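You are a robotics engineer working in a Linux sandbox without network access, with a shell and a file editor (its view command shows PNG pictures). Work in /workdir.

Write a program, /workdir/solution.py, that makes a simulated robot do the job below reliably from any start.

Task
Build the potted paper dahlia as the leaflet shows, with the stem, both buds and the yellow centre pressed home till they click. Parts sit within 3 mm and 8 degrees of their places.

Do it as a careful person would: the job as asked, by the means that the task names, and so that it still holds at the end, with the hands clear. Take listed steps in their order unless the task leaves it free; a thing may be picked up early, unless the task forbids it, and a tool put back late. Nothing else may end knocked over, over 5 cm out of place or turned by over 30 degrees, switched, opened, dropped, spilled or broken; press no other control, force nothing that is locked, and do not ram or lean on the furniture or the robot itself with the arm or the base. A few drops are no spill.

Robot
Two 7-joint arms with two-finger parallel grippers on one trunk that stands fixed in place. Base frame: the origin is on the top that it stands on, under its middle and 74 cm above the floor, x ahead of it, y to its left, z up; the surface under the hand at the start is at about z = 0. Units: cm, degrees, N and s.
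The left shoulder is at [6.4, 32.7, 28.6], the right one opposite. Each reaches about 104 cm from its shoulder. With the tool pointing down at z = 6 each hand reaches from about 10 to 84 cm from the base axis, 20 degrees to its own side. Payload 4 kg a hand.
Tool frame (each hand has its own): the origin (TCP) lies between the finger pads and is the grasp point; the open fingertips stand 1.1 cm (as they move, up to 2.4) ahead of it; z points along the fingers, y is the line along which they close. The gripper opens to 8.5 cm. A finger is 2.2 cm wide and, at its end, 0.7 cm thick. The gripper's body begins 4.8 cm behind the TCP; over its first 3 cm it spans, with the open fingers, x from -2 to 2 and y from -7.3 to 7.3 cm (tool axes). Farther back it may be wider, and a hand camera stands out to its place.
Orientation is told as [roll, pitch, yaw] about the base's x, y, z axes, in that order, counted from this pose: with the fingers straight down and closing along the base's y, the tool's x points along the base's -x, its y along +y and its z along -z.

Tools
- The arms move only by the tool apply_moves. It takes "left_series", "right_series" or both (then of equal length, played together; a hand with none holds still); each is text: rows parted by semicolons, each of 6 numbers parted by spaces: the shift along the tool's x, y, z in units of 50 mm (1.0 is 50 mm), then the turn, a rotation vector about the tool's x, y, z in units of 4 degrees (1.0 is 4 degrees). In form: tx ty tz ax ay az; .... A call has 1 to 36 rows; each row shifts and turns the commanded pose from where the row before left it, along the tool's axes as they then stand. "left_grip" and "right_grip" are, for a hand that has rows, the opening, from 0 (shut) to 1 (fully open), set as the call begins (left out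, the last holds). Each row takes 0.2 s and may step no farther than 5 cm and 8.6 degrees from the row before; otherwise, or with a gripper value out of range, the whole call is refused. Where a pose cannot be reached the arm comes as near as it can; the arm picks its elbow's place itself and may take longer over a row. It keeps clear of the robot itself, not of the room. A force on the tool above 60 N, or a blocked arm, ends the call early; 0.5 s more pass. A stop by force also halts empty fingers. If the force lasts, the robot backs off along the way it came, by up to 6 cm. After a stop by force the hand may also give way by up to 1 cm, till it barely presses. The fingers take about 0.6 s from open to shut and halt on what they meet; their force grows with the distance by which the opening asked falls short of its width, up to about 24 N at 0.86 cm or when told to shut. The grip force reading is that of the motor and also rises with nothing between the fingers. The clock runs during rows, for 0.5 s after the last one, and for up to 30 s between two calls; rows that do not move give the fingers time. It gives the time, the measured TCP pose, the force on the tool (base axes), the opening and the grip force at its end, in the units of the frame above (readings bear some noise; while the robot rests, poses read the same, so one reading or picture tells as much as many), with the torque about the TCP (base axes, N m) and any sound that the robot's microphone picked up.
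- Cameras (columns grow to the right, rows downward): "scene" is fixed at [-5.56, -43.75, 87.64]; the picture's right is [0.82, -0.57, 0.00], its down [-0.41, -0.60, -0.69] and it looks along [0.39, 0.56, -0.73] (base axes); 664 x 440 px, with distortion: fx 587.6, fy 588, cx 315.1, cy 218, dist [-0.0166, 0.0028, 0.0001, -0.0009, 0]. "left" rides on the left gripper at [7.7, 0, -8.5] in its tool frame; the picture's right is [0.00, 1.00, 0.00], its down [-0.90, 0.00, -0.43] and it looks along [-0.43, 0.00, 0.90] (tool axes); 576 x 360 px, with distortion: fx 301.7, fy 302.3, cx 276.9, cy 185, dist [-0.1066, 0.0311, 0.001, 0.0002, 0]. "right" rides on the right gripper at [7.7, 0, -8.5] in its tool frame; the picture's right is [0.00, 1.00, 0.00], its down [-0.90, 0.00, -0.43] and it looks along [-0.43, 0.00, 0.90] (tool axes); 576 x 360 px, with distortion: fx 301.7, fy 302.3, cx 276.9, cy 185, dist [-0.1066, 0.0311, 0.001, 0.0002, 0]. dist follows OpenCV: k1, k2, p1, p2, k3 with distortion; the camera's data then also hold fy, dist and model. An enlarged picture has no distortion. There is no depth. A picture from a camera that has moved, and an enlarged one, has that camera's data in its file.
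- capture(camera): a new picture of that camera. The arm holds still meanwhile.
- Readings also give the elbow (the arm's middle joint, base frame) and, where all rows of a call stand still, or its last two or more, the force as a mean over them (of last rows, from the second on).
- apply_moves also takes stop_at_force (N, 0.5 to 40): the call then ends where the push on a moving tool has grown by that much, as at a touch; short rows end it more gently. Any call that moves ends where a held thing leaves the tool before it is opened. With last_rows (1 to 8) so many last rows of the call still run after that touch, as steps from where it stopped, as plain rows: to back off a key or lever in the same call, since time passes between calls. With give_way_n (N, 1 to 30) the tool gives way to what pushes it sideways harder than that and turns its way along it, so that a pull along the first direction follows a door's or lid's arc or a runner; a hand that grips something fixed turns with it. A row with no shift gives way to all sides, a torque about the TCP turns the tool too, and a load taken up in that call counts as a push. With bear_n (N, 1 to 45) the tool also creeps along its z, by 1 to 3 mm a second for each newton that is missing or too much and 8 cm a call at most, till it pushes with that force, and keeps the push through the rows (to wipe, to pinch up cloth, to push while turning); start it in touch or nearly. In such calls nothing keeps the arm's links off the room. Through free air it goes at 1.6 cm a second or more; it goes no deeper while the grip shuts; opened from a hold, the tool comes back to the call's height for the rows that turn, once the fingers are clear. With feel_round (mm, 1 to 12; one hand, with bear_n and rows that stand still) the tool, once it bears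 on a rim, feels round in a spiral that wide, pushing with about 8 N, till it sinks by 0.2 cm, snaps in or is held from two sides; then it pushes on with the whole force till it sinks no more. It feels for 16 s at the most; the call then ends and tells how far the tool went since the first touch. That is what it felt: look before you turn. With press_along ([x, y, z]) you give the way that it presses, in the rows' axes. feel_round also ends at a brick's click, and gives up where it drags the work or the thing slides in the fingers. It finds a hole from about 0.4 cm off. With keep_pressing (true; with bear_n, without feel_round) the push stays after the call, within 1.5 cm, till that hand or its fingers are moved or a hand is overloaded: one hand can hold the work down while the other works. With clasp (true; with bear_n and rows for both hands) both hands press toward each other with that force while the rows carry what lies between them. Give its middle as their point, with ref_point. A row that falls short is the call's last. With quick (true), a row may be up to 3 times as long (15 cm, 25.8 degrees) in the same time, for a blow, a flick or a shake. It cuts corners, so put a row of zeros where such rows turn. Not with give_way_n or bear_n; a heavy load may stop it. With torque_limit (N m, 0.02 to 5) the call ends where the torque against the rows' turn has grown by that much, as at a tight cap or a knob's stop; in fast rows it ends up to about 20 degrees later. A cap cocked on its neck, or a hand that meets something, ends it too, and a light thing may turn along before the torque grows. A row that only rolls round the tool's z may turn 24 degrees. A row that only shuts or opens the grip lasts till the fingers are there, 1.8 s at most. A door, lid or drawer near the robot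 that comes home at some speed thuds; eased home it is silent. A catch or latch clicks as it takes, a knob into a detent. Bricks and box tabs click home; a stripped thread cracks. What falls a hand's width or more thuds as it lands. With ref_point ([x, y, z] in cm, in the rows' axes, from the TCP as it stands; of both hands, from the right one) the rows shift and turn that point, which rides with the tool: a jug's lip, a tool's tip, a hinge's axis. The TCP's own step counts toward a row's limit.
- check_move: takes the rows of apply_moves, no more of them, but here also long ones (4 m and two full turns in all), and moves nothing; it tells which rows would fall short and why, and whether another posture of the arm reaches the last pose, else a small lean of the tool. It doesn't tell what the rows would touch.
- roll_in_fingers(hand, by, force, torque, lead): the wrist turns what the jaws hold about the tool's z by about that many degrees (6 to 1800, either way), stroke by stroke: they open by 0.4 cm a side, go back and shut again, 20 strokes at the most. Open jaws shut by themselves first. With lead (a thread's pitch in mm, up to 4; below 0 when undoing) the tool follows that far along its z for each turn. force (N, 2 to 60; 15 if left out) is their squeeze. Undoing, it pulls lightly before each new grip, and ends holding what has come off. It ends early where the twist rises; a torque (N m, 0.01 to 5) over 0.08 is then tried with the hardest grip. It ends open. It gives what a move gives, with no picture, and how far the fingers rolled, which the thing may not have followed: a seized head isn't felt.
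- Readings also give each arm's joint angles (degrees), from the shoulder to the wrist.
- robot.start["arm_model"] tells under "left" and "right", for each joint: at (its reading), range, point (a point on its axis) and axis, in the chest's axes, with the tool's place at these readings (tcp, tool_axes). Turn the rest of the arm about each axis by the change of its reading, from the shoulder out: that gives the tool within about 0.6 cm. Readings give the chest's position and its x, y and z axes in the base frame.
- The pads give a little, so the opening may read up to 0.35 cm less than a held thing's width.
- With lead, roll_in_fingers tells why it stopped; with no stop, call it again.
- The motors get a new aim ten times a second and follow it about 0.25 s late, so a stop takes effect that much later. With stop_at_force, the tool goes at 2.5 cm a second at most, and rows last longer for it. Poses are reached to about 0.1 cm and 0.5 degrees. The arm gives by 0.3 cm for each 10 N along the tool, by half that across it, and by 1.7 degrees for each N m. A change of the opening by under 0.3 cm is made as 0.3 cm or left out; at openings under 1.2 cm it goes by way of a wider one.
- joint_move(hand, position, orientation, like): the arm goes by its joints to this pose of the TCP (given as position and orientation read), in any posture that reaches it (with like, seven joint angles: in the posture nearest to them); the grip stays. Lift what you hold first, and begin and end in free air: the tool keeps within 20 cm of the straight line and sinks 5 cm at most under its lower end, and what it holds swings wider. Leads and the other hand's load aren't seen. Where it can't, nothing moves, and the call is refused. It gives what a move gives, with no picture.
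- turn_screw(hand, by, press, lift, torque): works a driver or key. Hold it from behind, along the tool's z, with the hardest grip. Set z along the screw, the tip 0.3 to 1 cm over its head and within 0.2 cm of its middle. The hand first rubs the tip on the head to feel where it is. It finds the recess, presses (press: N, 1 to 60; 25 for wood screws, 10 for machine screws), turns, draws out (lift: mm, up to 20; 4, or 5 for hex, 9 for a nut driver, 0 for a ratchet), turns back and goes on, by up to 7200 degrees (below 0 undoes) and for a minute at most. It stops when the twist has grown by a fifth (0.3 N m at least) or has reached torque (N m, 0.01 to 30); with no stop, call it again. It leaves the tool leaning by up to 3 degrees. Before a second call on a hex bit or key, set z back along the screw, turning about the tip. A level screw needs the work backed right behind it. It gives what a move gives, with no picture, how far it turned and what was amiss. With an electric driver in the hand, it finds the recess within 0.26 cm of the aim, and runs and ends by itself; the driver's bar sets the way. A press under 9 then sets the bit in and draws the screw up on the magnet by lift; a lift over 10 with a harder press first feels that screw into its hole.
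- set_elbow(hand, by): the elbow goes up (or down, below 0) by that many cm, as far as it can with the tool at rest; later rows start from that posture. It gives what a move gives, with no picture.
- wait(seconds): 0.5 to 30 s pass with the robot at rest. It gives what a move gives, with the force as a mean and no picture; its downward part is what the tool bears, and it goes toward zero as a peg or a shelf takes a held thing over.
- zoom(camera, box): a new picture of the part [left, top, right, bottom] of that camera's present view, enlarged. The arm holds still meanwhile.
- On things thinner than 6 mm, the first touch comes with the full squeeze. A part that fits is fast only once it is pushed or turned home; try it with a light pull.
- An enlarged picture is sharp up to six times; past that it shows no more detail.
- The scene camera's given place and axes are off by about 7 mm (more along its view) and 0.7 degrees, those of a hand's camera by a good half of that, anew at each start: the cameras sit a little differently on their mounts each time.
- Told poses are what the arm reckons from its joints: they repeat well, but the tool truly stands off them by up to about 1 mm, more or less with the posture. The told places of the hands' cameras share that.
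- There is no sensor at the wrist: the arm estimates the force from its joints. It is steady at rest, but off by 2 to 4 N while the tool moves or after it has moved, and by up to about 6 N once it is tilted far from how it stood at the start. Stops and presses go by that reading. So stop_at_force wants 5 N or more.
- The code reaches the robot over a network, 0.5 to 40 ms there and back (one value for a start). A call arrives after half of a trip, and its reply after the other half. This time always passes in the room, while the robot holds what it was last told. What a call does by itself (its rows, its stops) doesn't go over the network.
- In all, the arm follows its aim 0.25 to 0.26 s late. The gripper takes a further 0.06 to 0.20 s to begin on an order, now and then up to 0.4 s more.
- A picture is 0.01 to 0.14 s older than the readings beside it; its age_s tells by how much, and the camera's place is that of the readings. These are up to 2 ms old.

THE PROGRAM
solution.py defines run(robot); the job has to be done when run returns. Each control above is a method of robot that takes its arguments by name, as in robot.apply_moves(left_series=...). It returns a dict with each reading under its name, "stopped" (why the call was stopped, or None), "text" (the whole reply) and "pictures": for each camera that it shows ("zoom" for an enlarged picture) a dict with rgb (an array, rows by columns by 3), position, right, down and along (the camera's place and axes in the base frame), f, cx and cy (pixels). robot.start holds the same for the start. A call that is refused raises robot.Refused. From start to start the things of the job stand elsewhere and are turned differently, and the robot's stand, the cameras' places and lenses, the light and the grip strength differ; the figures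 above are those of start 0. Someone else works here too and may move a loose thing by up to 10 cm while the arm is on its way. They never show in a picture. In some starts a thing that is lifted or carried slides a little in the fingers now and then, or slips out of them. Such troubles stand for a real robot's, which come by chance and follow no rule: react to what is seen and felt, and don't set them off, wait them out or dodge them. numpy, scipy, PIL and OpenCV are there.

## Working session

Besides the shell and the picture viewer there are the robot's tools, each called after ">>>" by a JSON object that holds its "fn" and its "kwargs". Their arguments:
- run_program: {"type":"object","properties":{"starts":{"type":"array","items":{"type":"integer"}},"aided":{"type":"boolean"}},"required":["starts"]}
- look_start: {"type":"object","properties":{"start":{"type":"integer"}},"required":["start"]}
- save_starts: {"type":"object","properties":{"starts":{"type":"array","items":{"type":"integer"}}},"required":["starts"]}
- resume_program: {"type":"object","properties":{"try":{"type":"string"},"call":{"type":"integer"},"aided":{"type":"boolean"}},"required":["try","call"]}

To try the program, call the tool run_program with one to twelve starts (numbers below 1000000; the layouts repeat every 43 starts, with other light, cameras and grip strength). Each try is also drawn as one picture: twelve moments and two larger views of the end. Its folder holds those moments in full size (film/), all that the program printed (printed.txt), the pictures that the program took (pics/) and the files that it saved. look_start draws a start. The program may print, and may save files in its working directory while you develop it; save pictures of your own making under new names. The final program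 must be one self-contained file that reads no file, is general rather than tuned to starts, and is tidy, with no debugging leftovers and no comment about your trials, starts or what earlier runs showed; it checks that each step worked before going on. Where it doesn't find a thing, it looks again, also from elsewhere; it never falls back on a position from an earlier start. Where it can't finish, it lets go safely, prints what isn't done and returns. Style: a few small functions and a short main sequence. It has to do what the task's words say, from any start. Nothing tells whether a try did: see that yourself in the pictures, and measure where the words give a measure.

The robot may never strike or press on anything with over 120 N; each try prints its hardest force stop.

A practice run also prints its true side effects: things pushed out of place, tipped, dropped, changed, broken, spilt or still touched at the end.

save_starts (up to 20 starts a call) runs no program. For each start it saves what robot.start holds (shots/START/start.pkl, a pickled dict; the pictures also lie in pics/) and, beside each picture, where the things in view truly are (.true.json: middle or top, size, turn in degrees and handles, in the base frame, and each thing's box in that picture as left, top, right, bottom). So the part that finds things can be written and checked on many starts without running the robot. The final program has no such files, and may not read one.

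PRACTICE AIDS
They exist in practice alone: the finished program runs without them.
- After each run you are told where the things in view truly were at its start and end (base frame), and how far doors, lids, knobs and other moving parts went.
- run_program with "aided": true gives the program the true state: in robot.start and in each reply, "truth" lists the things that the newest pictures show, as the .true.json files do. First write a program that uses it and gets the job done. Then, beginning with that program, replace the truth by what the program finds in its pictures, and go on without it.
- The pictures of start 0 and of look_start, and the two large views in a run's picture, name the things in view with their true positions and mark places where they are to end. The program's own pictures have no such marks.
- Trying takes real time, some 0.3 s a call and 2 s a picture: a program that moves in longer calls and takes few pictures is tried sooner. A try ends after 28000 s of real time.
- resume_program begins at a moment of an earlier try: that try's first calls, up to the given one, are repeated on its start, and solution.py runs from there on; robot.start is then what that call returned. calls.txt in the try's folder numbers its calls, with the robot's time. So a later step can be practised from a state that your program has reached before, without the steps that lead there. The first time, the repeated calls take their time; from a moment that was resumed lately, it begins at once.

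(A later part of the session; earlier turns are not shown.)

```bash
cd /workdir && ls && ls src runs && wc -l src/*.py *.py && cat src/a_model.py src/b_plan.py
```

```text
data.py
dbg.py
ex.py
last.sh
lib0.py
mont.py
pics
pr.sh
runs
shots
solution.py
src
start0
t_cal.py
t_near.py
t_near2.py
t_plan.py
t_plan2.py
tool_layouts.py
tv.py
runs:
002_start1
005_start0
006_start0
007_start0
008_start0
009_start0
010_start0
011_start0
012_start0
013_start0
014_start0
015_start0
016_start0
017_start0
018_start0
019_start36
020_start1
020_start2
020_start3
020_start4
020_start5
020_start6
021_start1
021_start10
021_start2
021_start20
021_start22
021_start26
021_start3
021_start36
021_start37
021_start41
021_start5
021_start7

src:
a_model.py
b_plan.py
c_hand.py
d_edges.py
   69 src/a_model.py
  164 src/b_plan.py
   82 src/c_hand.py
  145 src/d_edges.py
   11 data.py
    8 dbg.py
   45 ex.py
  101 lib0.py
   11 mont.py
  368 solution.py
   31 t_cal.py
   15 t_near.py
   15 t_near2.py
   37 t_plan.py
   18 t_plan2.py
   13 tool_layouts.py
   25 tv.py
 1158 total
"""Builds the potted paper dahlia: stem, two buds, four rings and the centre, in the leaflet's order.

Lengths are in cm, angles in degrees, forces in N; places are in the robot's base frame.
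"""
from collections import namedtuple
from dataclasses import dataclass

import cv2
import numpy as np
from scipy.optimize import least_squares
from scipy.spatial.transform import Rotation

UP = np.array([0.0, 0.0, 1.0])
Pose = namedtuple("Pose", "foot axis")  # of a round part: the middle of its lower end, and the way to its top


class Trouble(Exception):
    """A step did not work out."""


@dataclass(frozen=True)
class Kind:
    """A kind of part: its size, the height of its foot when home, and how the fingers take it."""
    name: str
    length: float
    radius: float
    seat: float
    hold: float     # this point of its axis ...
    at: tuple       # ... goes to this point of the tool
    width: float    # its width there
    opening: float
    leans: tuple    # angles between the tool and its axis, the best first


SLIGHT = (0, 6, -6, 12, -12, 18, -18, 24, -24)
STEM = Kind("stem", 15.8, 0.9, 5.4, 12.3, (0, 0, 0), 0.6, 4.0, (0, 8, -8, 16, -16))
BUD = Kind("bud", 6.1, 1.25, 5.75, 5.1, (0, 0, 1.7), 2.4, 3.6, (55, 65, -65, -55, 45, -75, -45))
LEAF = Kind("leaf ring", 1.3, 8.2, 14.5, 1.3, (0, 0, 1.65), 1.8, 2.4, SLIGHT)
LARGE = Kind("large ring", 2.7, 7.4, 15.8, 1.4, (0, 0, 1.75), 1.8, 2.4, SLIGHT)
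MEDIUM = Kind("medium ring", 3.2, 5.3, 17.2, 1.4, (0, 0, 1.95), 1.8, 2.3, SLIGHT)
SMALL = Kind("small ring", 3.2, 2.6, 18.6, 1.4, (0, 0, 1.9), 4.5, 6.2, SLIGHT + (32, -32, 40, -40))
CENTRE = Kind("centre", 2.8, 1.1, 20.0, 2.35, (0, 0, 1.6), 2.2, 3.4, (-75, -65, -85, -55, 65, 55, -45))
ORDER = (STEM, BUD, BUD, LEAF, LARGE, MEDIUM, SMALL, CENTRE)
RINGS = (LEAF, LARGE, MEDIUM, SMALL)
POT_RADIUS, POT_TOP, SOCKET_PITCH = 5.65, 7.5, 3.0
DOWEL_TOP = STEM.seat + STEM.length


def unit(v):
    return v / np.linalg.norm(v, axis=-1, keepdims=True)


def turn(axis, degrees):
    """Rotation matrices about one axis."""
    angles = np.radians(np.asarray(degrees, float))
    return Rotation.from_rotvec(angles.reshape(-1, 1) * axis).as_matrix().reshape(angles.shape + (3, 3))


def swing(a, b):
    """The shortest rotation that takes direction a to direction b."""
    normal = np.cross(a, b)
    size = np.linalg.norm(normal)
    return turn(normal / max(size, 1e-9), np.degrees(np.arctan2(size, a @ b)))


def angle(a, b):
    return np.degrees(np.arccos(np.clip(a @ b, -1, 1)))


# ---------------------------------------------------------------- choosing a hand and a posture

X, Y = np.eye(3)[:2]
UPPER_ARM, FOREARM, WRIST = 42.08, 31.44, 30.95
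JOINT_LOW = np.array([-175, -126, -175, 8, -175, 5, -175])
JOINT_HIGH = np.array([175, 126, 175, 145, 175, 117, 175])
SWIVELS = np.arange(-45.0, 46, 15)
CRUISE = 39.0  # height of the tool on long ways
PARK = np.array([22.0, 58.0, 40.0])
# Balls (x, y, z, radius) that cover the gripper's body, its camera and the wrist, in the tool's axes.
HAND_BALLS = np.array([[0, 0, -6.6, 2.2], [0, 4.6, -6, 2.2], [0, -4.6, -6, 2.2], [0, 0, -11, 4.2],
                       [7.2, 0, -10, 2.8], [5.3, 3, -14.5, 2.8], [5.3, -3, -14.5, 2.8], [-3.5, 0, -10, 2.7],
                       [0, 0, -16, 4.6], [0, 0, -21, 4.6], [0, 0, -26, 4.8], [0, 0, -31, 5.2]])
# Obstacles are posts, that is upright cylinders (x, y, radius, bottom, top). These are the mast and the pedestals.
ROBOT_POSTS = [(0, 0, 4.5, 0, 12), (-7, 0, 5, 0, 70), (6, 33, 4.8, 0, 35), (6, -33, 4.8, 0, 35)]
TABLE_POST = (0, 0, 500, -50, 0)
Visit = namedtuple("Visit", "cost side path axes joints")  # the path runs from cruising height down to the pose


def shoulder(side):
    return np.array([6.0, 33.0 * side, 28.58])


def arm_postures(side, position, axes, swivel):
    """Joint angles for poses of the tool and a swivel of the elbow, and the elbow's place."""
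    w = position - WRIST * axes[..., 2] - shoulder(side)
    bend = np.arccos(np.clip(((w ** 2).sum(-1) - UPPER_ARM ** 2 - FOREARM ** 2) / (2 * UPPER_ARM * FOREARM), -1, 1))
    roll = np.radians(swivel) * side + 0 * bend
    out, on = FOREARM * np.sin(bend), UPPER_ARM + FOREARM * np.cos(bend)
    reach = np.sqrt(np.maximum(w[..., 0] ** 2 + w[..., 1] ** 2 - (out * np.sin(roll)) ** 2, 0))
    pitch = np.degrees(np.arctan2(reach, w[..., 2]) - np.arctan2(out * np.cos(roll), on))
    yaw = np.degrees(np.arctan2(w[..., 1], w[..., 0]) - np.arctan2(out * np.sin(roll), reach))
    roll, bend = np.degrees(roll), np.where(reach > 10, np.degrees(bend), 0)
    upper = turn(UP, yaw) @ turn(Y, pitch)
    m = np.swapaxes(upper @ turn(UP, roll) @ turn(Y, bend), -1, -2) @ axes @ np.diag([-1.0, -1.0, 1.0])
    wrist = np.degrees([side * np.arctan2(m[..., 1, 2], m[..., 0, 2]), np.arccos(np.clip(m[..., 2, 2], -1, 1)),
                        side * np.arctan2(m[..., 2, 1], -m[..., 2, 0])])
    return np.stack([-side * yaw, pitch, side * roll, bend, *wrist], -1), shoulder(side) + UPPER_ARM * upper[..., 2]


def fingertip(gap):
    """How far the fingertips stand ahead of the tool's origin."""
    return np.sqrt(5.715 ** 2 - (gap / 2 - 0.5) ** 2) - 3.33


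def finger_balls(gap):
    """Balls that cover both fingers at this opening."""
    one = np.array([[0.7, 0.35, -0.4, 0.4], [-0.7, 0.35, -0.4, 0.4], [0, 0.6, -2.0, 0.9], [0, 1.2, -3.7, 1.3],
                    [0, 2.0, -5.5, 1.8]]) + [0, gap / 2, fingertip(gap), 0]
    return np.r_[one, one * [1, -1, 1, 1]]


def load_balls(kind, held):
    """Balls that cover a held part."""
    if kind in RINGS:
        rim = turn(held.axis, np.arange(0, 360, 30)) @ unit(np.cross(held.axis, X))
        return np.c_[held.foot + held.axis + rim * (kind.radius - 1), np.full(12, 0.7)]
    return np.c_[held.foot + np.linspace(0.5, kind.length - 1, 4)[:, None] * held.axis, np.full(4, 0.7)]


def clearance(centres, radii, posts):
    """The free room round each ball."""
    x, y, radius, bottom, top = np.array(posts, np.float32).T
    centres = centres.astype(np.float32)[..., None]
    across = np.hypot(centres[..., 0, :] - x, centres[..., 1, :] - y) - radius
    along = np.maximum(bottom - centres[..., 2, :], centres[..., 2, :] - top)
    outside = np.hypot(np.maximum(across, 0), np.maximum(along, 0))
    return (outside + np.minimum(np.maximum(across, along), 0)).min(-1) - radii


def ways_down(side, position, axes, way, height):
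    """Paths from cruising height down to poses of the tool: along `way`, but kept within easy reach higher up."""
    low = position[:, 2:]
    rises = np.linspace(np.maximum(height - low, 11), 10 + 0 * low, 4)
    upper = position + way / way[..., 2:] * rises
    wrist = upper - WRIST * axes[..., 2] - shoulder(side)
    reach, rise = np.linalg.norm(wrist[..., :2], axis=-1, keepdims=True), np.minimum(wrist[..., 2:], 55)
    easy = np.clip(reach, np.linspace(27, 0, 4)[:, None, None], np.sqrt(69.0 ** 2 - rise ** 2) - np.maximum(rise - 38, 0))
    upper[:3] += (wrist * [1, 1, 0] * (easy / reach - 1))[:3]
    return np.stack([*upper, position + 4 * way, position], 1)


def best_visit(side, paths, axes, gap, posts, load=None):
    """The path that keeps the joints farthest from their limits and the hand farthest from the obstacles."""
    joints, elbow = arm_postures(side, paths[:, None], axes[:, None, None], SWIVELS[:, None])
    margin = np.minimum(joints - JOINT_LOW, JOINT_HIGH - joints).min((-1, -2))
    twist = np.abs(np.diff(joints, axis=-2)).max((-1, -2))

    def placed(balls):
        return paths[:, :, None] + np.einsum("nij,kj->nki", axes, balls[:, :3])[:, None], balls[:, 3]

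    other_arm = [(6, -33 * side, 6.5, 28, 75), (PARK[0], -PARK[1] * side, 11, 35, 80)]
    posts = [TABLE_POST] + ROBOT_POSTS + other_arm + posts
    centres, radii = placed(HAND_BALLS)
    own_arm = shoulder(side) + (elbow - shoulder(side))[..., None, :] * np.linspace(0.15, 0.75, 4)[:, None]
    room = np.linalg.norm(centres[:, None, :, 3:, None] - own_arm[..., None, :, :], axis=-1) - radii[3:, None] - 5
    room = np.minimum(room.min((-1, -2, -3)), clearance(centres, radii, posts).min((-1, -2))[:, None])
    tight = clearance(*placed(finger_balls(gap)), posts).min((-1, -2))
    if load is not None:
        tight = np.minimum(tight, clearance(*placed(load), posts)[:, :-1].min((-1, -2)) / 2)
    cost = (np.maximum(22 - margin, 0) ** 2 / 60 + np.abs(SWIVELS) / 30 + np.maximum(twist - 30, 0) / 5
            + np.maximum(3 - room, 0) ** 2 + 20 * np.maximum(0.3 - tight, 0)[:, None])
    cost[(margin < 3) | (room < 0.3) | (tight < -0.1)[:, None]] = np.inf
    i, j = np.unravel_index(cost.argmin(), cost.shape)
    return Visit(cost[i, j], side, paths[i], axes[i], joints[i, j, 0])


def held_pose(kind, lean):
    """How a part lies in the tool's axes when it is taken at this lean."""
    axis = -turn(Y, lean) @ UP
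    return Pose(np.array(kind.at) - kind.hold * axis, axis)


def plan_visit(side, kind, held, pose, posts, on_table):
    """The best way, of all round the part's axis, for one hand to have a part, held so, at a pose."""
    upright = abs(pose.axis[2]) > 0.7
    flat = unit(np.cross(X if upright else UP, pose.axis))
    across = unit(Y - held.axis * held.axis[1])
    first = np.c_[pose.axis, flat, np.cross(pose.axis, flat)] @ [held.axis, across, np.cross(held.axis, across)]
    spins = np.arange(0, 360, 15) if upright else [-10, 0, 10, 170, 180, 190]
    axes = turn(pose.axis, spins) @ first
    way = unit(-axes[..., 2] + 0.2 * UP) if on_table and not (kind is STEM and upright) else UP
    paths = ways_down(side, pose.foot - axes @ held.foot, axes, way, CRUISE + 6 * (kind is STEM))
    return best_visit(side, paths, axes, kind.opening, posts, load_balls(kind, held))


def plan_grasps(kind, pose, posts):
    """Every way to take a part from the table, as (cost, how it is then held, visit)."""
    leans = BUD.leans if kind is STEM and pose.axis[2] < 0.7 else kind.leans
    for side in (1, -1):
        for rank, lean in enumerate(leans):
            held = held_pose(kind, lean)
            visit = plan_visit(side, kind, held, pose, posts, on_table=True)
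            if np.isfinite(visit.cost):
                yield visit.cost + (abs(lean) / 4 if leans[0] == 0 else rank / 2), held, visit


def plan_transfer(kind, pose, goals, posts_there, posts_at_goal, on_table=False):
    """The best (cost, how it is held, visit) for taking a part so that the same hand can bring it to a goal."""
    best = (np.inf, None, None)
    for cost, held, visit in sorted(plan_grasps(kind, pose, posts_there), key=lambda grasp: grasp[0]):
        if cost < best[0]:
            cost += min(plan_visit(visit.side, kind, held, goal, posts_at_goal, on_table).cost for goal in goals)
            best = min(best, (cost, held, visit), key=lambda plan: plan[0])
    return best


def part_posts(kind, pose):
    if abs(pose.axis[2]) > 0.7:
        return [(*pose.foot[:2], kind.radius, pose.foot[2], pose.foot[2] + kind.length)]
    spots = pose.foot + np.arange(0.8, kind.length, 1.4)[:, None] * pose.axis
    return [(x, y, kind.radius, 0, z + kind.radius) for x, y, z in spots]


def block_posts(centre, along):
    return [(*(centre + s * along)[:2], 2.3, 0, 2.8) for s in np.linspace(-7.3, 7.3, 9)]


def leaflet_posts(middle, back):
    """The leaflet stands on an edge with this middle and leans back."""
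    return [(*(middle + s * np.cross(UP, back) + depth * back)[:2], 1.8, 0, min(2 * depth - 1, 26.5))
            for depth in (1.8, 4, 6.5, 9, 11.5, 14) for s in np.linspace(-19.8, 19.8, 15)]
```

```bash
cd /workdir && cat src/c_hand.py src/d_edges.py dbg.py ex.py data.py tv.py
```

```text
# ---------------------------------------------------------------- moving a hand

TOOL_DOWN = np.diag([-1.0, 1.0, -1.0])
FULL_GAP = 8.5


class Hand:
    """One arm. It keeps the pose that it was last told, since rows count from there."""

    def __init__(self, robot, side):
        self.robot, self.side, self.name = robot, side, "left" if side > 0 else "right"
        self.reply, self.parked = robot.start, False
        self.aim = self.pose()

    def read(self, what):
        return np.array(self.reply[f"{self.name}_{what}"])

    def pose(self):
        told = Rotation.from_euler("xyz", self.read("orientation"), degrees=True)
        return self.read("position"), told.as_matrix() @ TOOL_DOWN

    def play(self, rows, gap=None, **how):
        if gap is not None:
            how[f"{self.name}_grip"] = gap / FULL_GAP
        how[f"{self.name}_series"] = "; ".join(" ".join(f"{v:.5f}" for v in row) for row in rows)
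        self.reply, self.parked = self.robot.apply_moves(**how), False
        return not self.reply["stopped"]

    def move(self, path, axes=None, step=3.5, **how):
        """Goes straight through the places of a path while turning to `axes`. False if it was stopped or fell short."""
        position, turned = self.aim
        axes = turned if axes is None else axes
        rows = []
        for place in np.atleast_2d(path):
            spin = Rotation.from_matrix(turned.T @ axes).as_rotvec(degrees=True)
            count = int(max(np.linalg.norm(place - position) / step, np.linalg.norm(spin) / 6)) + 1
            for i in range(count):
                now = turned @ Rotation.from_rotvec(spin * i / count, degrees=True).as_matrix()
                rows.append(np.r_[now.T @ (place - position) / 5, spin / 4] / count)
            position, turned = place, axes
        done = all(self.play(rows[i:i + 36], **how) for i in range(0, len(rows), 36))
        reached, reached_axes = self.pose()
        done = done and np.linalg.norm(reached - position) < 0.5 and min(np.diag(reached_axes.T @ axes)) > 0.999
        self.aim = (position, axes) if done else self.pose()
        return done

    def grip(self, gap):
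        self.play([np.zeros(6)], gap)
        return self.read("finger_gap")

    def rise(self, height):
        position, axes = self.aim
        if position[2] < height - 1:
            self.move(ways_down(self.side, position[None], axes[None], UP, height)[0, 2::-1] if position[2] < height - 11
                      else np.r_[position[:2], height])

    def travel(self, position, axes, joints):
        """Goes by the joints from one place at cruising height to another."""
        told = Rotation.from_matrix(axes @ TOOL_DOWN).as_euler("xyz", degrees=True)
        try:
            self.reply = self.robot.joint_move(hand=self.name, position=position.tolist(), orientation=told.tolist(),
                                               like=joints.tolist())
        except self.robot.Refused as refusal:
            raise Trouble(f"the {self.name} arm found no way: {refusal}")
        self.aim, self.parked = (position, axes), False
        if self.reply["stopped"]:
            self.aim = self.pose()
            raise Trouble(self.reply["stopped"])

    def visit(self, position, axes):
        """Travels to a pose in the posture that is farthest from the joints' limits."""
        joints = arm_postures(self.side, position, axes, SWIVELS)[0]
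        margin = np.minimum(joints - JOINT_LOW, JOINT_HIGH - joints).min(-1)
        self.travel(position, axes, joints[(np.minimum(margin, 20) - np.abs(SWIVELS) / 10).argmax()])

    def park(self):
        if not self.parked:
            self.rise(CRUISE)
            self.visit(PARK * [1, self.side, 1], turn(UP, 90 * self.side) @ TOOL_DOWN)
            self.parked = True


# ---------------------------------------------------------------- fitting shapes to the edges in pictures

RANDOM = np.random.default_rng(0)
OPPONENT = np.array([[0.33, 0.34, 0.33], [1.2, -1.2, 0], [0.4, 0.4, -0.8]], np.float32)  # brightness, red, yellow


class View:
    """An enlarged picture, so one without distortion, with its camera's place."""

    def __init__(self, picture):
        self.eye = np.array(picture["position"], float)
        self.axes = np.array([picture[k] for k in ("right", "down", "along")], float).T
        self.focus, self.middle = picture["f"], np.array([picture["cx"], picture["cy"]])
        self.rgb = picture["rgb"]
        self.colours = np.log(self.rgb.astype(np.float32) + 20) @ OPPONENT.T
        self.slopes = {}

    def pixels(self, points):
        ahead = (points - self.eye) @ self.axes
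        return self.middle + self.focus * ahead[..., :2] / np.maximum(ahead[..., 2:], 0.1)

    def at_height(self, pixels, height):
        rays = np.concatenate([(pixels - self.middle) / self.focus, np.ones_like(pixels[..., :1])], -1) @ self.axes.T
        return self.eye + rays * (height - self.eye[2]) / np.minimum(rays[..., 2:], -0.05)

    def shows(self, points, border=2):
        pixels = self.pixels(points)
        return ((pixels > border) & (pixels < np.array(self.rgb.shape[1::-1]) - border)).all(-1)

    def sample(self, image, pixels):
        return cv2.remap(image, np.atleast_2d(pixels).reshape(len(pixels), -1, 2).astype(np.float32), None,
                         cv2.INTER_LINEAR).reshape(pixels.shape[:-1] + image.shape[2:])

    def edginess(self, points, tangents, blur):
        """From 0 to 1: how clear an edge runs through each point along its tangent."""
        if blur not in self.slopes:
            smooth = cv2.GaussianBlur(self.colours, None, blur) * (2.5 * blur / 8)
            du, dv = cv2.Sobel(smooth, -1, 1, 0), cv2.Sobel(smooth, -1, 0, 1)
            self.slopes[blur] = np.dstack([(du * du).sum(2), (du * dv).sum(2), (dv * dv).sum(2)])
        pixels = self.pixels(points)
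        u, v = np.moveaxis(unit(self.pixels(points + 0.01 * tangents) - pixels + 1e-9), -1, 0)
        uu, uv, vv = np.moveaxis(self.sample(self.slopes[blur], pixels), -1, 0)
        across = np.maximum(uu * v * v - 2 * uv * u * v + vv * u * u, 0)
        step = np.maximum(np.sqrt(across) - 0.7 * np.sqrt(np.maximum(uu + vv - across, 0)), 0)
        return step / (step + 0.25)


def freedoms(shifts=(), turns=()):
    """The shifts and turns (vectors, each of a likely size) by which a shape may be off, as rows of six."""
    return np.array([np.r_[v, 0, 0, 0] for v in shifts] + [np.r_[0, 0, 0, v] for v in turns])


def fit(views, edges, pivot, free, rounds=18, count=400):
    """Moves a shape till it lies on the edges in the views; `edges(eye)` gives its visible points and tangents.

    Draws trial motions round the best so far, ever closer. Returns the turn about the pivot, the shift and how well
    the edges match, from 0 to 1.
    """
    mean, spread = np.zeros(len(free)), np.eye(len(free))
    for i in range(rounds):
        trials = np.r_[[mean], RANDOM.multivariate_normal(mean, spread, count * (1 + 3 * (i == 0)))]
        motions = trials @ free
        shifts, turns = motions[:, None, :3], Rotation.from_rotvec(motions[:, 3:], degrees=True).as_matrix()
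        match = np.zeros(len(trials))
        for view in views:
            points, tangents = edges(pivot + (view.eye - pivot - shifts[0, 0]) @ turns[0])
            points, tangents = pivot + shifts + (points - pivot) @ turns.swapaxes(1, 2), tangents @ turns.swapaxes(1, 2)
            scatter = np.median(view.pixels(points[:40]).std(0).max(-1)) if points.size else 1
            blur = min((1.2, 2, 3, 4.5), key=lambda b: abs(b - scatter / 3))
            match += view.edginess(points, tangents, blur).sum(1) / max(points.shape[1], 10) / len(views)
        best = trials[np.argsort(0.004 * (trials ** 2).sum(1) - match)[:count // 16]]
        spread = 0.75 * np.atleast_2d(np.cov(best.T)) + 0.25 * spread
        mean = best.mean(0)
    return turns[0], shifts[0, 0], match[0]


def straight_edges(lines, count=12):
    """Points and tangents along lines given by their ends."""
    starts, ends = np.moveaxis(np.array(lines, float), 1, 0)
    points = np.linspace(starts, ends, count)
    return points.reshape(-1, 3), np.broadcast_to(unit(ends - starts), points.shape).reshape(-1, 3)


# A round shape: its profile as (height, radius), the stretches of height whose flanks are smooth, and its sharp rims.
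Shape = namedtuple("Shape", "profile flanks rims")


def hub(top):
    return Shape([(0, 0.9), (top, 0.9)], [(top - 0.3, top)], [(top, 0.9), (top, 0.35), (top, 0.35)])


SHAPES = {
    STEM: Shape([(0, 0.12), (0.3, 0.3), (2.09, 0.3), (2.1, 0.68), (2.5, 0.68), (2.9, 0.48), (8.2, 0.48), (8.9, 0.9),
                 (9.09, 0.9), (9.1, 0.3), (15.5, 0.3), (15.8, 0.12)],
                [(0, 2), (2.9, 8.2), (9.2, 15.8)], [(0.3, 0.3), (2.1, 0.68), (9.09, 0.9), (9.1, 0.3), (15.5, 0.3)]),
    BUD: Shape([(0, 0.12), (0.3, 0.3), (1.64, 0.3), (1.65, 0.55), (2.0, 0.55), (2.35, 0.35), (3.4, 0.35), (4.05, 0.68),
                (4.5, 1.0), (5.3, 1.1), (6.1, 0.7)], [(0, 1.6), (1.7, 4.0)], [(1.65, 0.55), (4.05, 0.68)]),
    CENTRE: Shape([(0, 0.9), (1.5, 0.9), (2.4, 1.1), (2.8, 0.6)], [(0, 1.4)], [(0, 0.9), (2.0, 1.0), (2.4, 1.1)]),
    LEAF: hub(1.3), LARGE: hub(1.4), MEDIUM: hub(1.4), SMALL: hub(1.4)}


def round_edges(shape, pose, eye):
    """Points and tangents of the edges that a round shape shows to an eye."""
    heights, radii = np.array(shape.profile).T
    away = pose.foot - eye
    depth = away @ pose.axis
    back = unit(away - depth * pose.axis)
    frame = np.array([back, np.cross(pose.axis, back), pose.axis])
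    points, tangents = [np.zeros((0, 3))], [np.zeros((0, 3))]
    for low, high in shape.flanks:
        s = np.linspace(low + 0.03, high - 0.03, int(4 + 9 * (high - low) ** 0.6))
        r = np.interp(s, heights, radii)
        slope = (np.interp(s + 0.02, heights, radii) - r) / 0.02
        cos = (slope * (depth + s) - r) / (away @ back)
        for sin in np.sqrt(np.maximum(1 - cos ** 2, 0)) * [[1], [-1]]:
            points.append(np.c_[r * cos, r * sin, s][abs(cos) < 1])
            tangents.append(np.c_[slope * cos, slope * sin, 1 + 0 * s][abs(cos) < 1])
    for s, r in shape.rims:
        a = np.linspace(0, 2 * np.pi, int(20 + 30 * r ** 0.5), endpoint=False)
        points.append(np.c_[r * np.cos(a), r * np.sin(a), s + 0 * a])
        tangents.append(np.c_[-np.sin(a), np.cos(a), 0 * a])
    points, tangents = np.concatenate(points), np.concatenate(tangents)
    sight = points + np.geomspace(0.12, 14, 30)[:, None, None] * unit(-frame @ away - points)
    hidden = np.hypot(sight[..., 0], sight[..., 1]) < np.interp(sight[..., 2], heights, radii, 0, 0) - 0.015
    return pose.foot + points[~hidden.any(0)] @ frame, tangents[~hidden.any(0)] @ frame


def fit_round(views, shape, pose, pivot_height, free):
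    """The pose of a round shape that matches the views best, and how well."""
    pivot = pose.foot + pivot_height * pose.axis
    turned, shift, match = fit(views, lambda eye: round_edges(shape, pose, eye), pivot, free)
    return Pose(pivot + shift + turned @ (pose.foot - pivot), turned @ pose.axis), match


def fit_camera(view):
    """The turn and shift, in the tool's axes, that put a hand's camera right; the view is of the open finger pads."""
    pad = np.array([[(-1.1, 0.03, -0.6), (-1.1, 0.03, -3.5)], [(1.1, 0.175, -0.6), (1.1, 0.175, -3.5)],
                    [(1.1, 0.69, -0.6), (1.1, 0.69, -3.5)], [(1.1, 0.2, -3.75), (1.1, 0.65, -3.75)],
                    [(-0.5, 0, -0.02), (0.5, 0, -0.02)], [(1, 0.15, -0.14), (1, 0.65, -0.14)],
                    [(-0.9, 0, -3.75), (0.9, 0, -3.75)]]) + (0, 4.26, 1.1)
    edges = straight_edges(np.r_[pad, pad * (1, -1, 1)])
    turned, shift, match = fit([view], lambda eye: edges, np.zeros(3), freedoms(0.3 * np.eye(3), 0.4 * np.eye(3)), 24)
    return turned.T, -turned.T @ shift, match




import pickle as _pk
_n=[0]
def dump(tag,hand,pic,reply,**extra):
    _n[0]+=1
    d=dict(pic); d.update(tag=tag,hand=hand.name,pose=hand.pose(),gap=float(hand.read('finger_gap')),truth=reply.get('truth'),**extra)
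    _pk.dump(d,open(f'd{_n[0]:03d}_{tag}.pkl','wb'))
NAMES={'dahlia stem':STEM,'dahlia bud':BUD,'leaf ring':LEAF,'large petal ring':LARGE,'medium petal ring':MEDIUM,'small petal ring':SMALL,'dahlia centre':CENTRE}
def tpose(t,k):
    az,ti=np.radians([t['yaw']+180,t['tilt']]); a=np.array([np.cos(az)*np.sin(ti),np.sin(az)*np.sin(ti),np.cos(ti)])
    return Pose(np.array(t['centre'])-a*k.length/2,a)
def zoom(h,P,size,tag,**kw):
    p,R=h.pose(); al=R@np.array([-0.431,0,0.902]); v=P-p-R@np.array([7.7,0,-8.5]); z=v@al
    u,w=277+302*(v@R[:,1])/z,185+302*(v@np.cross(al,R[:,1]))/z; H=max(302*size/z,60); W=H*1.6
    u=np.clip(u,W/2,576-W/2); w=np.clip(w,H/2,360-H/2)
    d=h.robot.zoom(camera=h.name,box=[int(u-W/2),int(w-H/2),int(u+W/2),int(w+H/2)]); dump(tag,h,d['pictures']['zoom'],d,**kw); return d
def run(robot):
    H={1:Hand(robot,1),-1:Hand(robot,-1)}; T={}
    def note(d):
        for t in d['truth']: T[(t['name'],round(t['centre'][0]),round(t['centre'][1]))]=t
    note(robot.start)
    for h in H.values(): h.rise(CRUISE)
    for h in sorted(H.values(),key=lambda h:-h.side*h.aim[0][1]): h.park()
    for h in H.values():
        R=turn(UP,90*h.side)@TOOL_DOWN
        for y in (8,40):
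            h.visit(np.array([34.,y*h.side,42]),R)
            d=robot.capture(camera=h.name); dump('survey',h,d['pictures'][h.name],d); note(d)
        d=robot.zoom(camera=h.name,box=[80,130,480,360]); dump('fing',h,d['pictures']['zoom'],d)
        h.park()
    fixed=[]
    for t in T.values():
        if t['name']=='leaflet': b=turn(UP,t['yaw']+90)@X; fixed+=leaflet_posts(np.array(t['centre'])-9.65*b,b)
        if 'pot' in t['name']: pot=np.array(t['centre'])*[1,1,0]; fixed+=[(*pot[:2],5.65,0,7.5)]
    jobs=[]
    for t in T.values():
        if t['name'] in NAMES:
            k=NAMES[t['name']]; pose=tpose(t,k)
            oth=[q for u in T.values() if u is not t and u['name']=='dahlia stem' for q in part_posts(STEM,tpose(u,STEM))]
            g=sorted(plan_grasps(k,pose,fixed+oth),key=lambda g:g[0])
            if g: jobs.append((g[0][2],k,pose,t))
            else: print('no plan',k.name)
    for v,k,pose,t in sorted(jobs,key=lambda j:j[0].side):
        h=H[v.side]; H[-v.side].park()
        try: h.travel(v.path[0],v.axes,v.joints)
        except Trouble as e: print('TROUBLE',k.name,v.path[0].round(),v.joints.round(),e); continue
        d=robot.capture(camera=h.name); dump('high',h,d['pictures'][h.name],d,kind=k.name,thing=t)
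        ok=h.move(v.path[1:4],gap=k.opening)
        d=zoom(h,pose.foot+pose.axis*(k.length/2 if k is not STEM else 10),{STEM:11,BUD:9,CENTRE:6}.get(k,7),'near',kind=k.name,thing=t)
        now=min([u for u in d['truth'] if u['name']==t['name']] or [t],key=lambda u:np.linalg.norm(np.subtract(u['centre'],t['centre'])))
        print(k.name,h.name,ok,h.reply['time_s'],v.joints.round(),h.read('joint angles').round(),'MOVED %s %s'%(t['centre'],now['centre']) if now['centre']!=t['centre'] else '')
        h.move(v.path[2::-1])
import glob,pickle,numpy as np,cv2
def load(pattern): 
    out=[]
    for f in sorted(glob.glob('/workdir/runs/'+pattern)):
        d=pickle.load(open(f,'rb')); d['file']=f[14:]; d['start']=int(f.split('start')[1].split('/')[0]); out.append(d)
    return out
def sheet(ims,cols,scale=1.0,out='/workdir/pics/m1.png'):
    ims=[cv2.resize(np.ascontiguousarray(i),None,fx=scale,fy=scale,interpolation=cv2.INTER_AREA if scale<1 else cv2.INTER_CUBIC) for i in ims]
    h=max(i.shape[0] for i in ims);w=max(i.shape[1] for i in ims); W=np.zeros((h*((len(ims)+cols-1)//cols),w*cols,3),np.uint8)
    for k,i in enumerate(ims): W[k//cols*h:k//cols*h+i.shape[0],k%cols*w:k%cols*w+i.shape[1]]=i if i.ndim==3 else i[...,None]
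    cv2.imwrite(out,W[...,::-1])
from data import *
import os
exec(''.join(open('/workdir/src/'+f).read() for f in ('a_model.py','b_plan.py','d_edges.py')))
KINDS={k.name:k for k in ORDER}
def local(d):
    p,R=d['pose']; v=View(d); v.eye=(v.eye-p)@R; v.axes=R.T@v.axes; return v
_cal={}
def cal(d):
    key=(d['file'].split('/')[0],d['hand'])
    if key not in _cal:
        f=[f for f in load(key[0]+'/*fing.pkl') if f['hand']==d['hand']][0]; _cal[key]=fit_camera(local(f))
    return _cal[key]
def view(d):
    if 'dist' in d:
        K=np.array([[d['f'],0,d['cx']],[0,d['fy'],d['cy']],[0,0,1]]); K2=K.copy(); K2[0,0]=K2[1,1]=281
        d=dict(d,rgb=cv2.undistort(d['rgb'],K,np.array(d['dist']),None,K2),f=281)
    v=local(d); T,s,_=cal(d); p,R=d['pose']; v.eye=p+R@(T@v.eye+s); v.axes=R@T@v.axes; return v
def tpose(t,k):
    az,ti=np.radians([t['yaw']+180,t['tilt']]); a=np.array([np.cos(az)*np.sin(ti),np.sin(az)*np.sin(ti),np.cos(ti)])
    return Pose(np.array(t['centre'])-a*k.length/2,a)
def overlay(v,P,size=None,z=2):
    U=v.pixels(P); c=(U.max(0)+U.min(0))/2; size=size or np.ptp(U,axis=0).max()*1.25+10; z=400/size
    M=np.array([[z,0,200-z*c[0]],[0,z,200-z*c[1]]]); im=cv2.warpAffine(v.rgb,M,(400,400),flags=cv2.INTER_CUBIC); im=(255*(im/255)**.75).astype(np.uint8)
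    for u in (U-c)*z+200: cv2.circle(im,tuple(np.round(u*16).astype(int)),16,(0,255,255),-1,cv2.LINE_AA,4)
    return im
```

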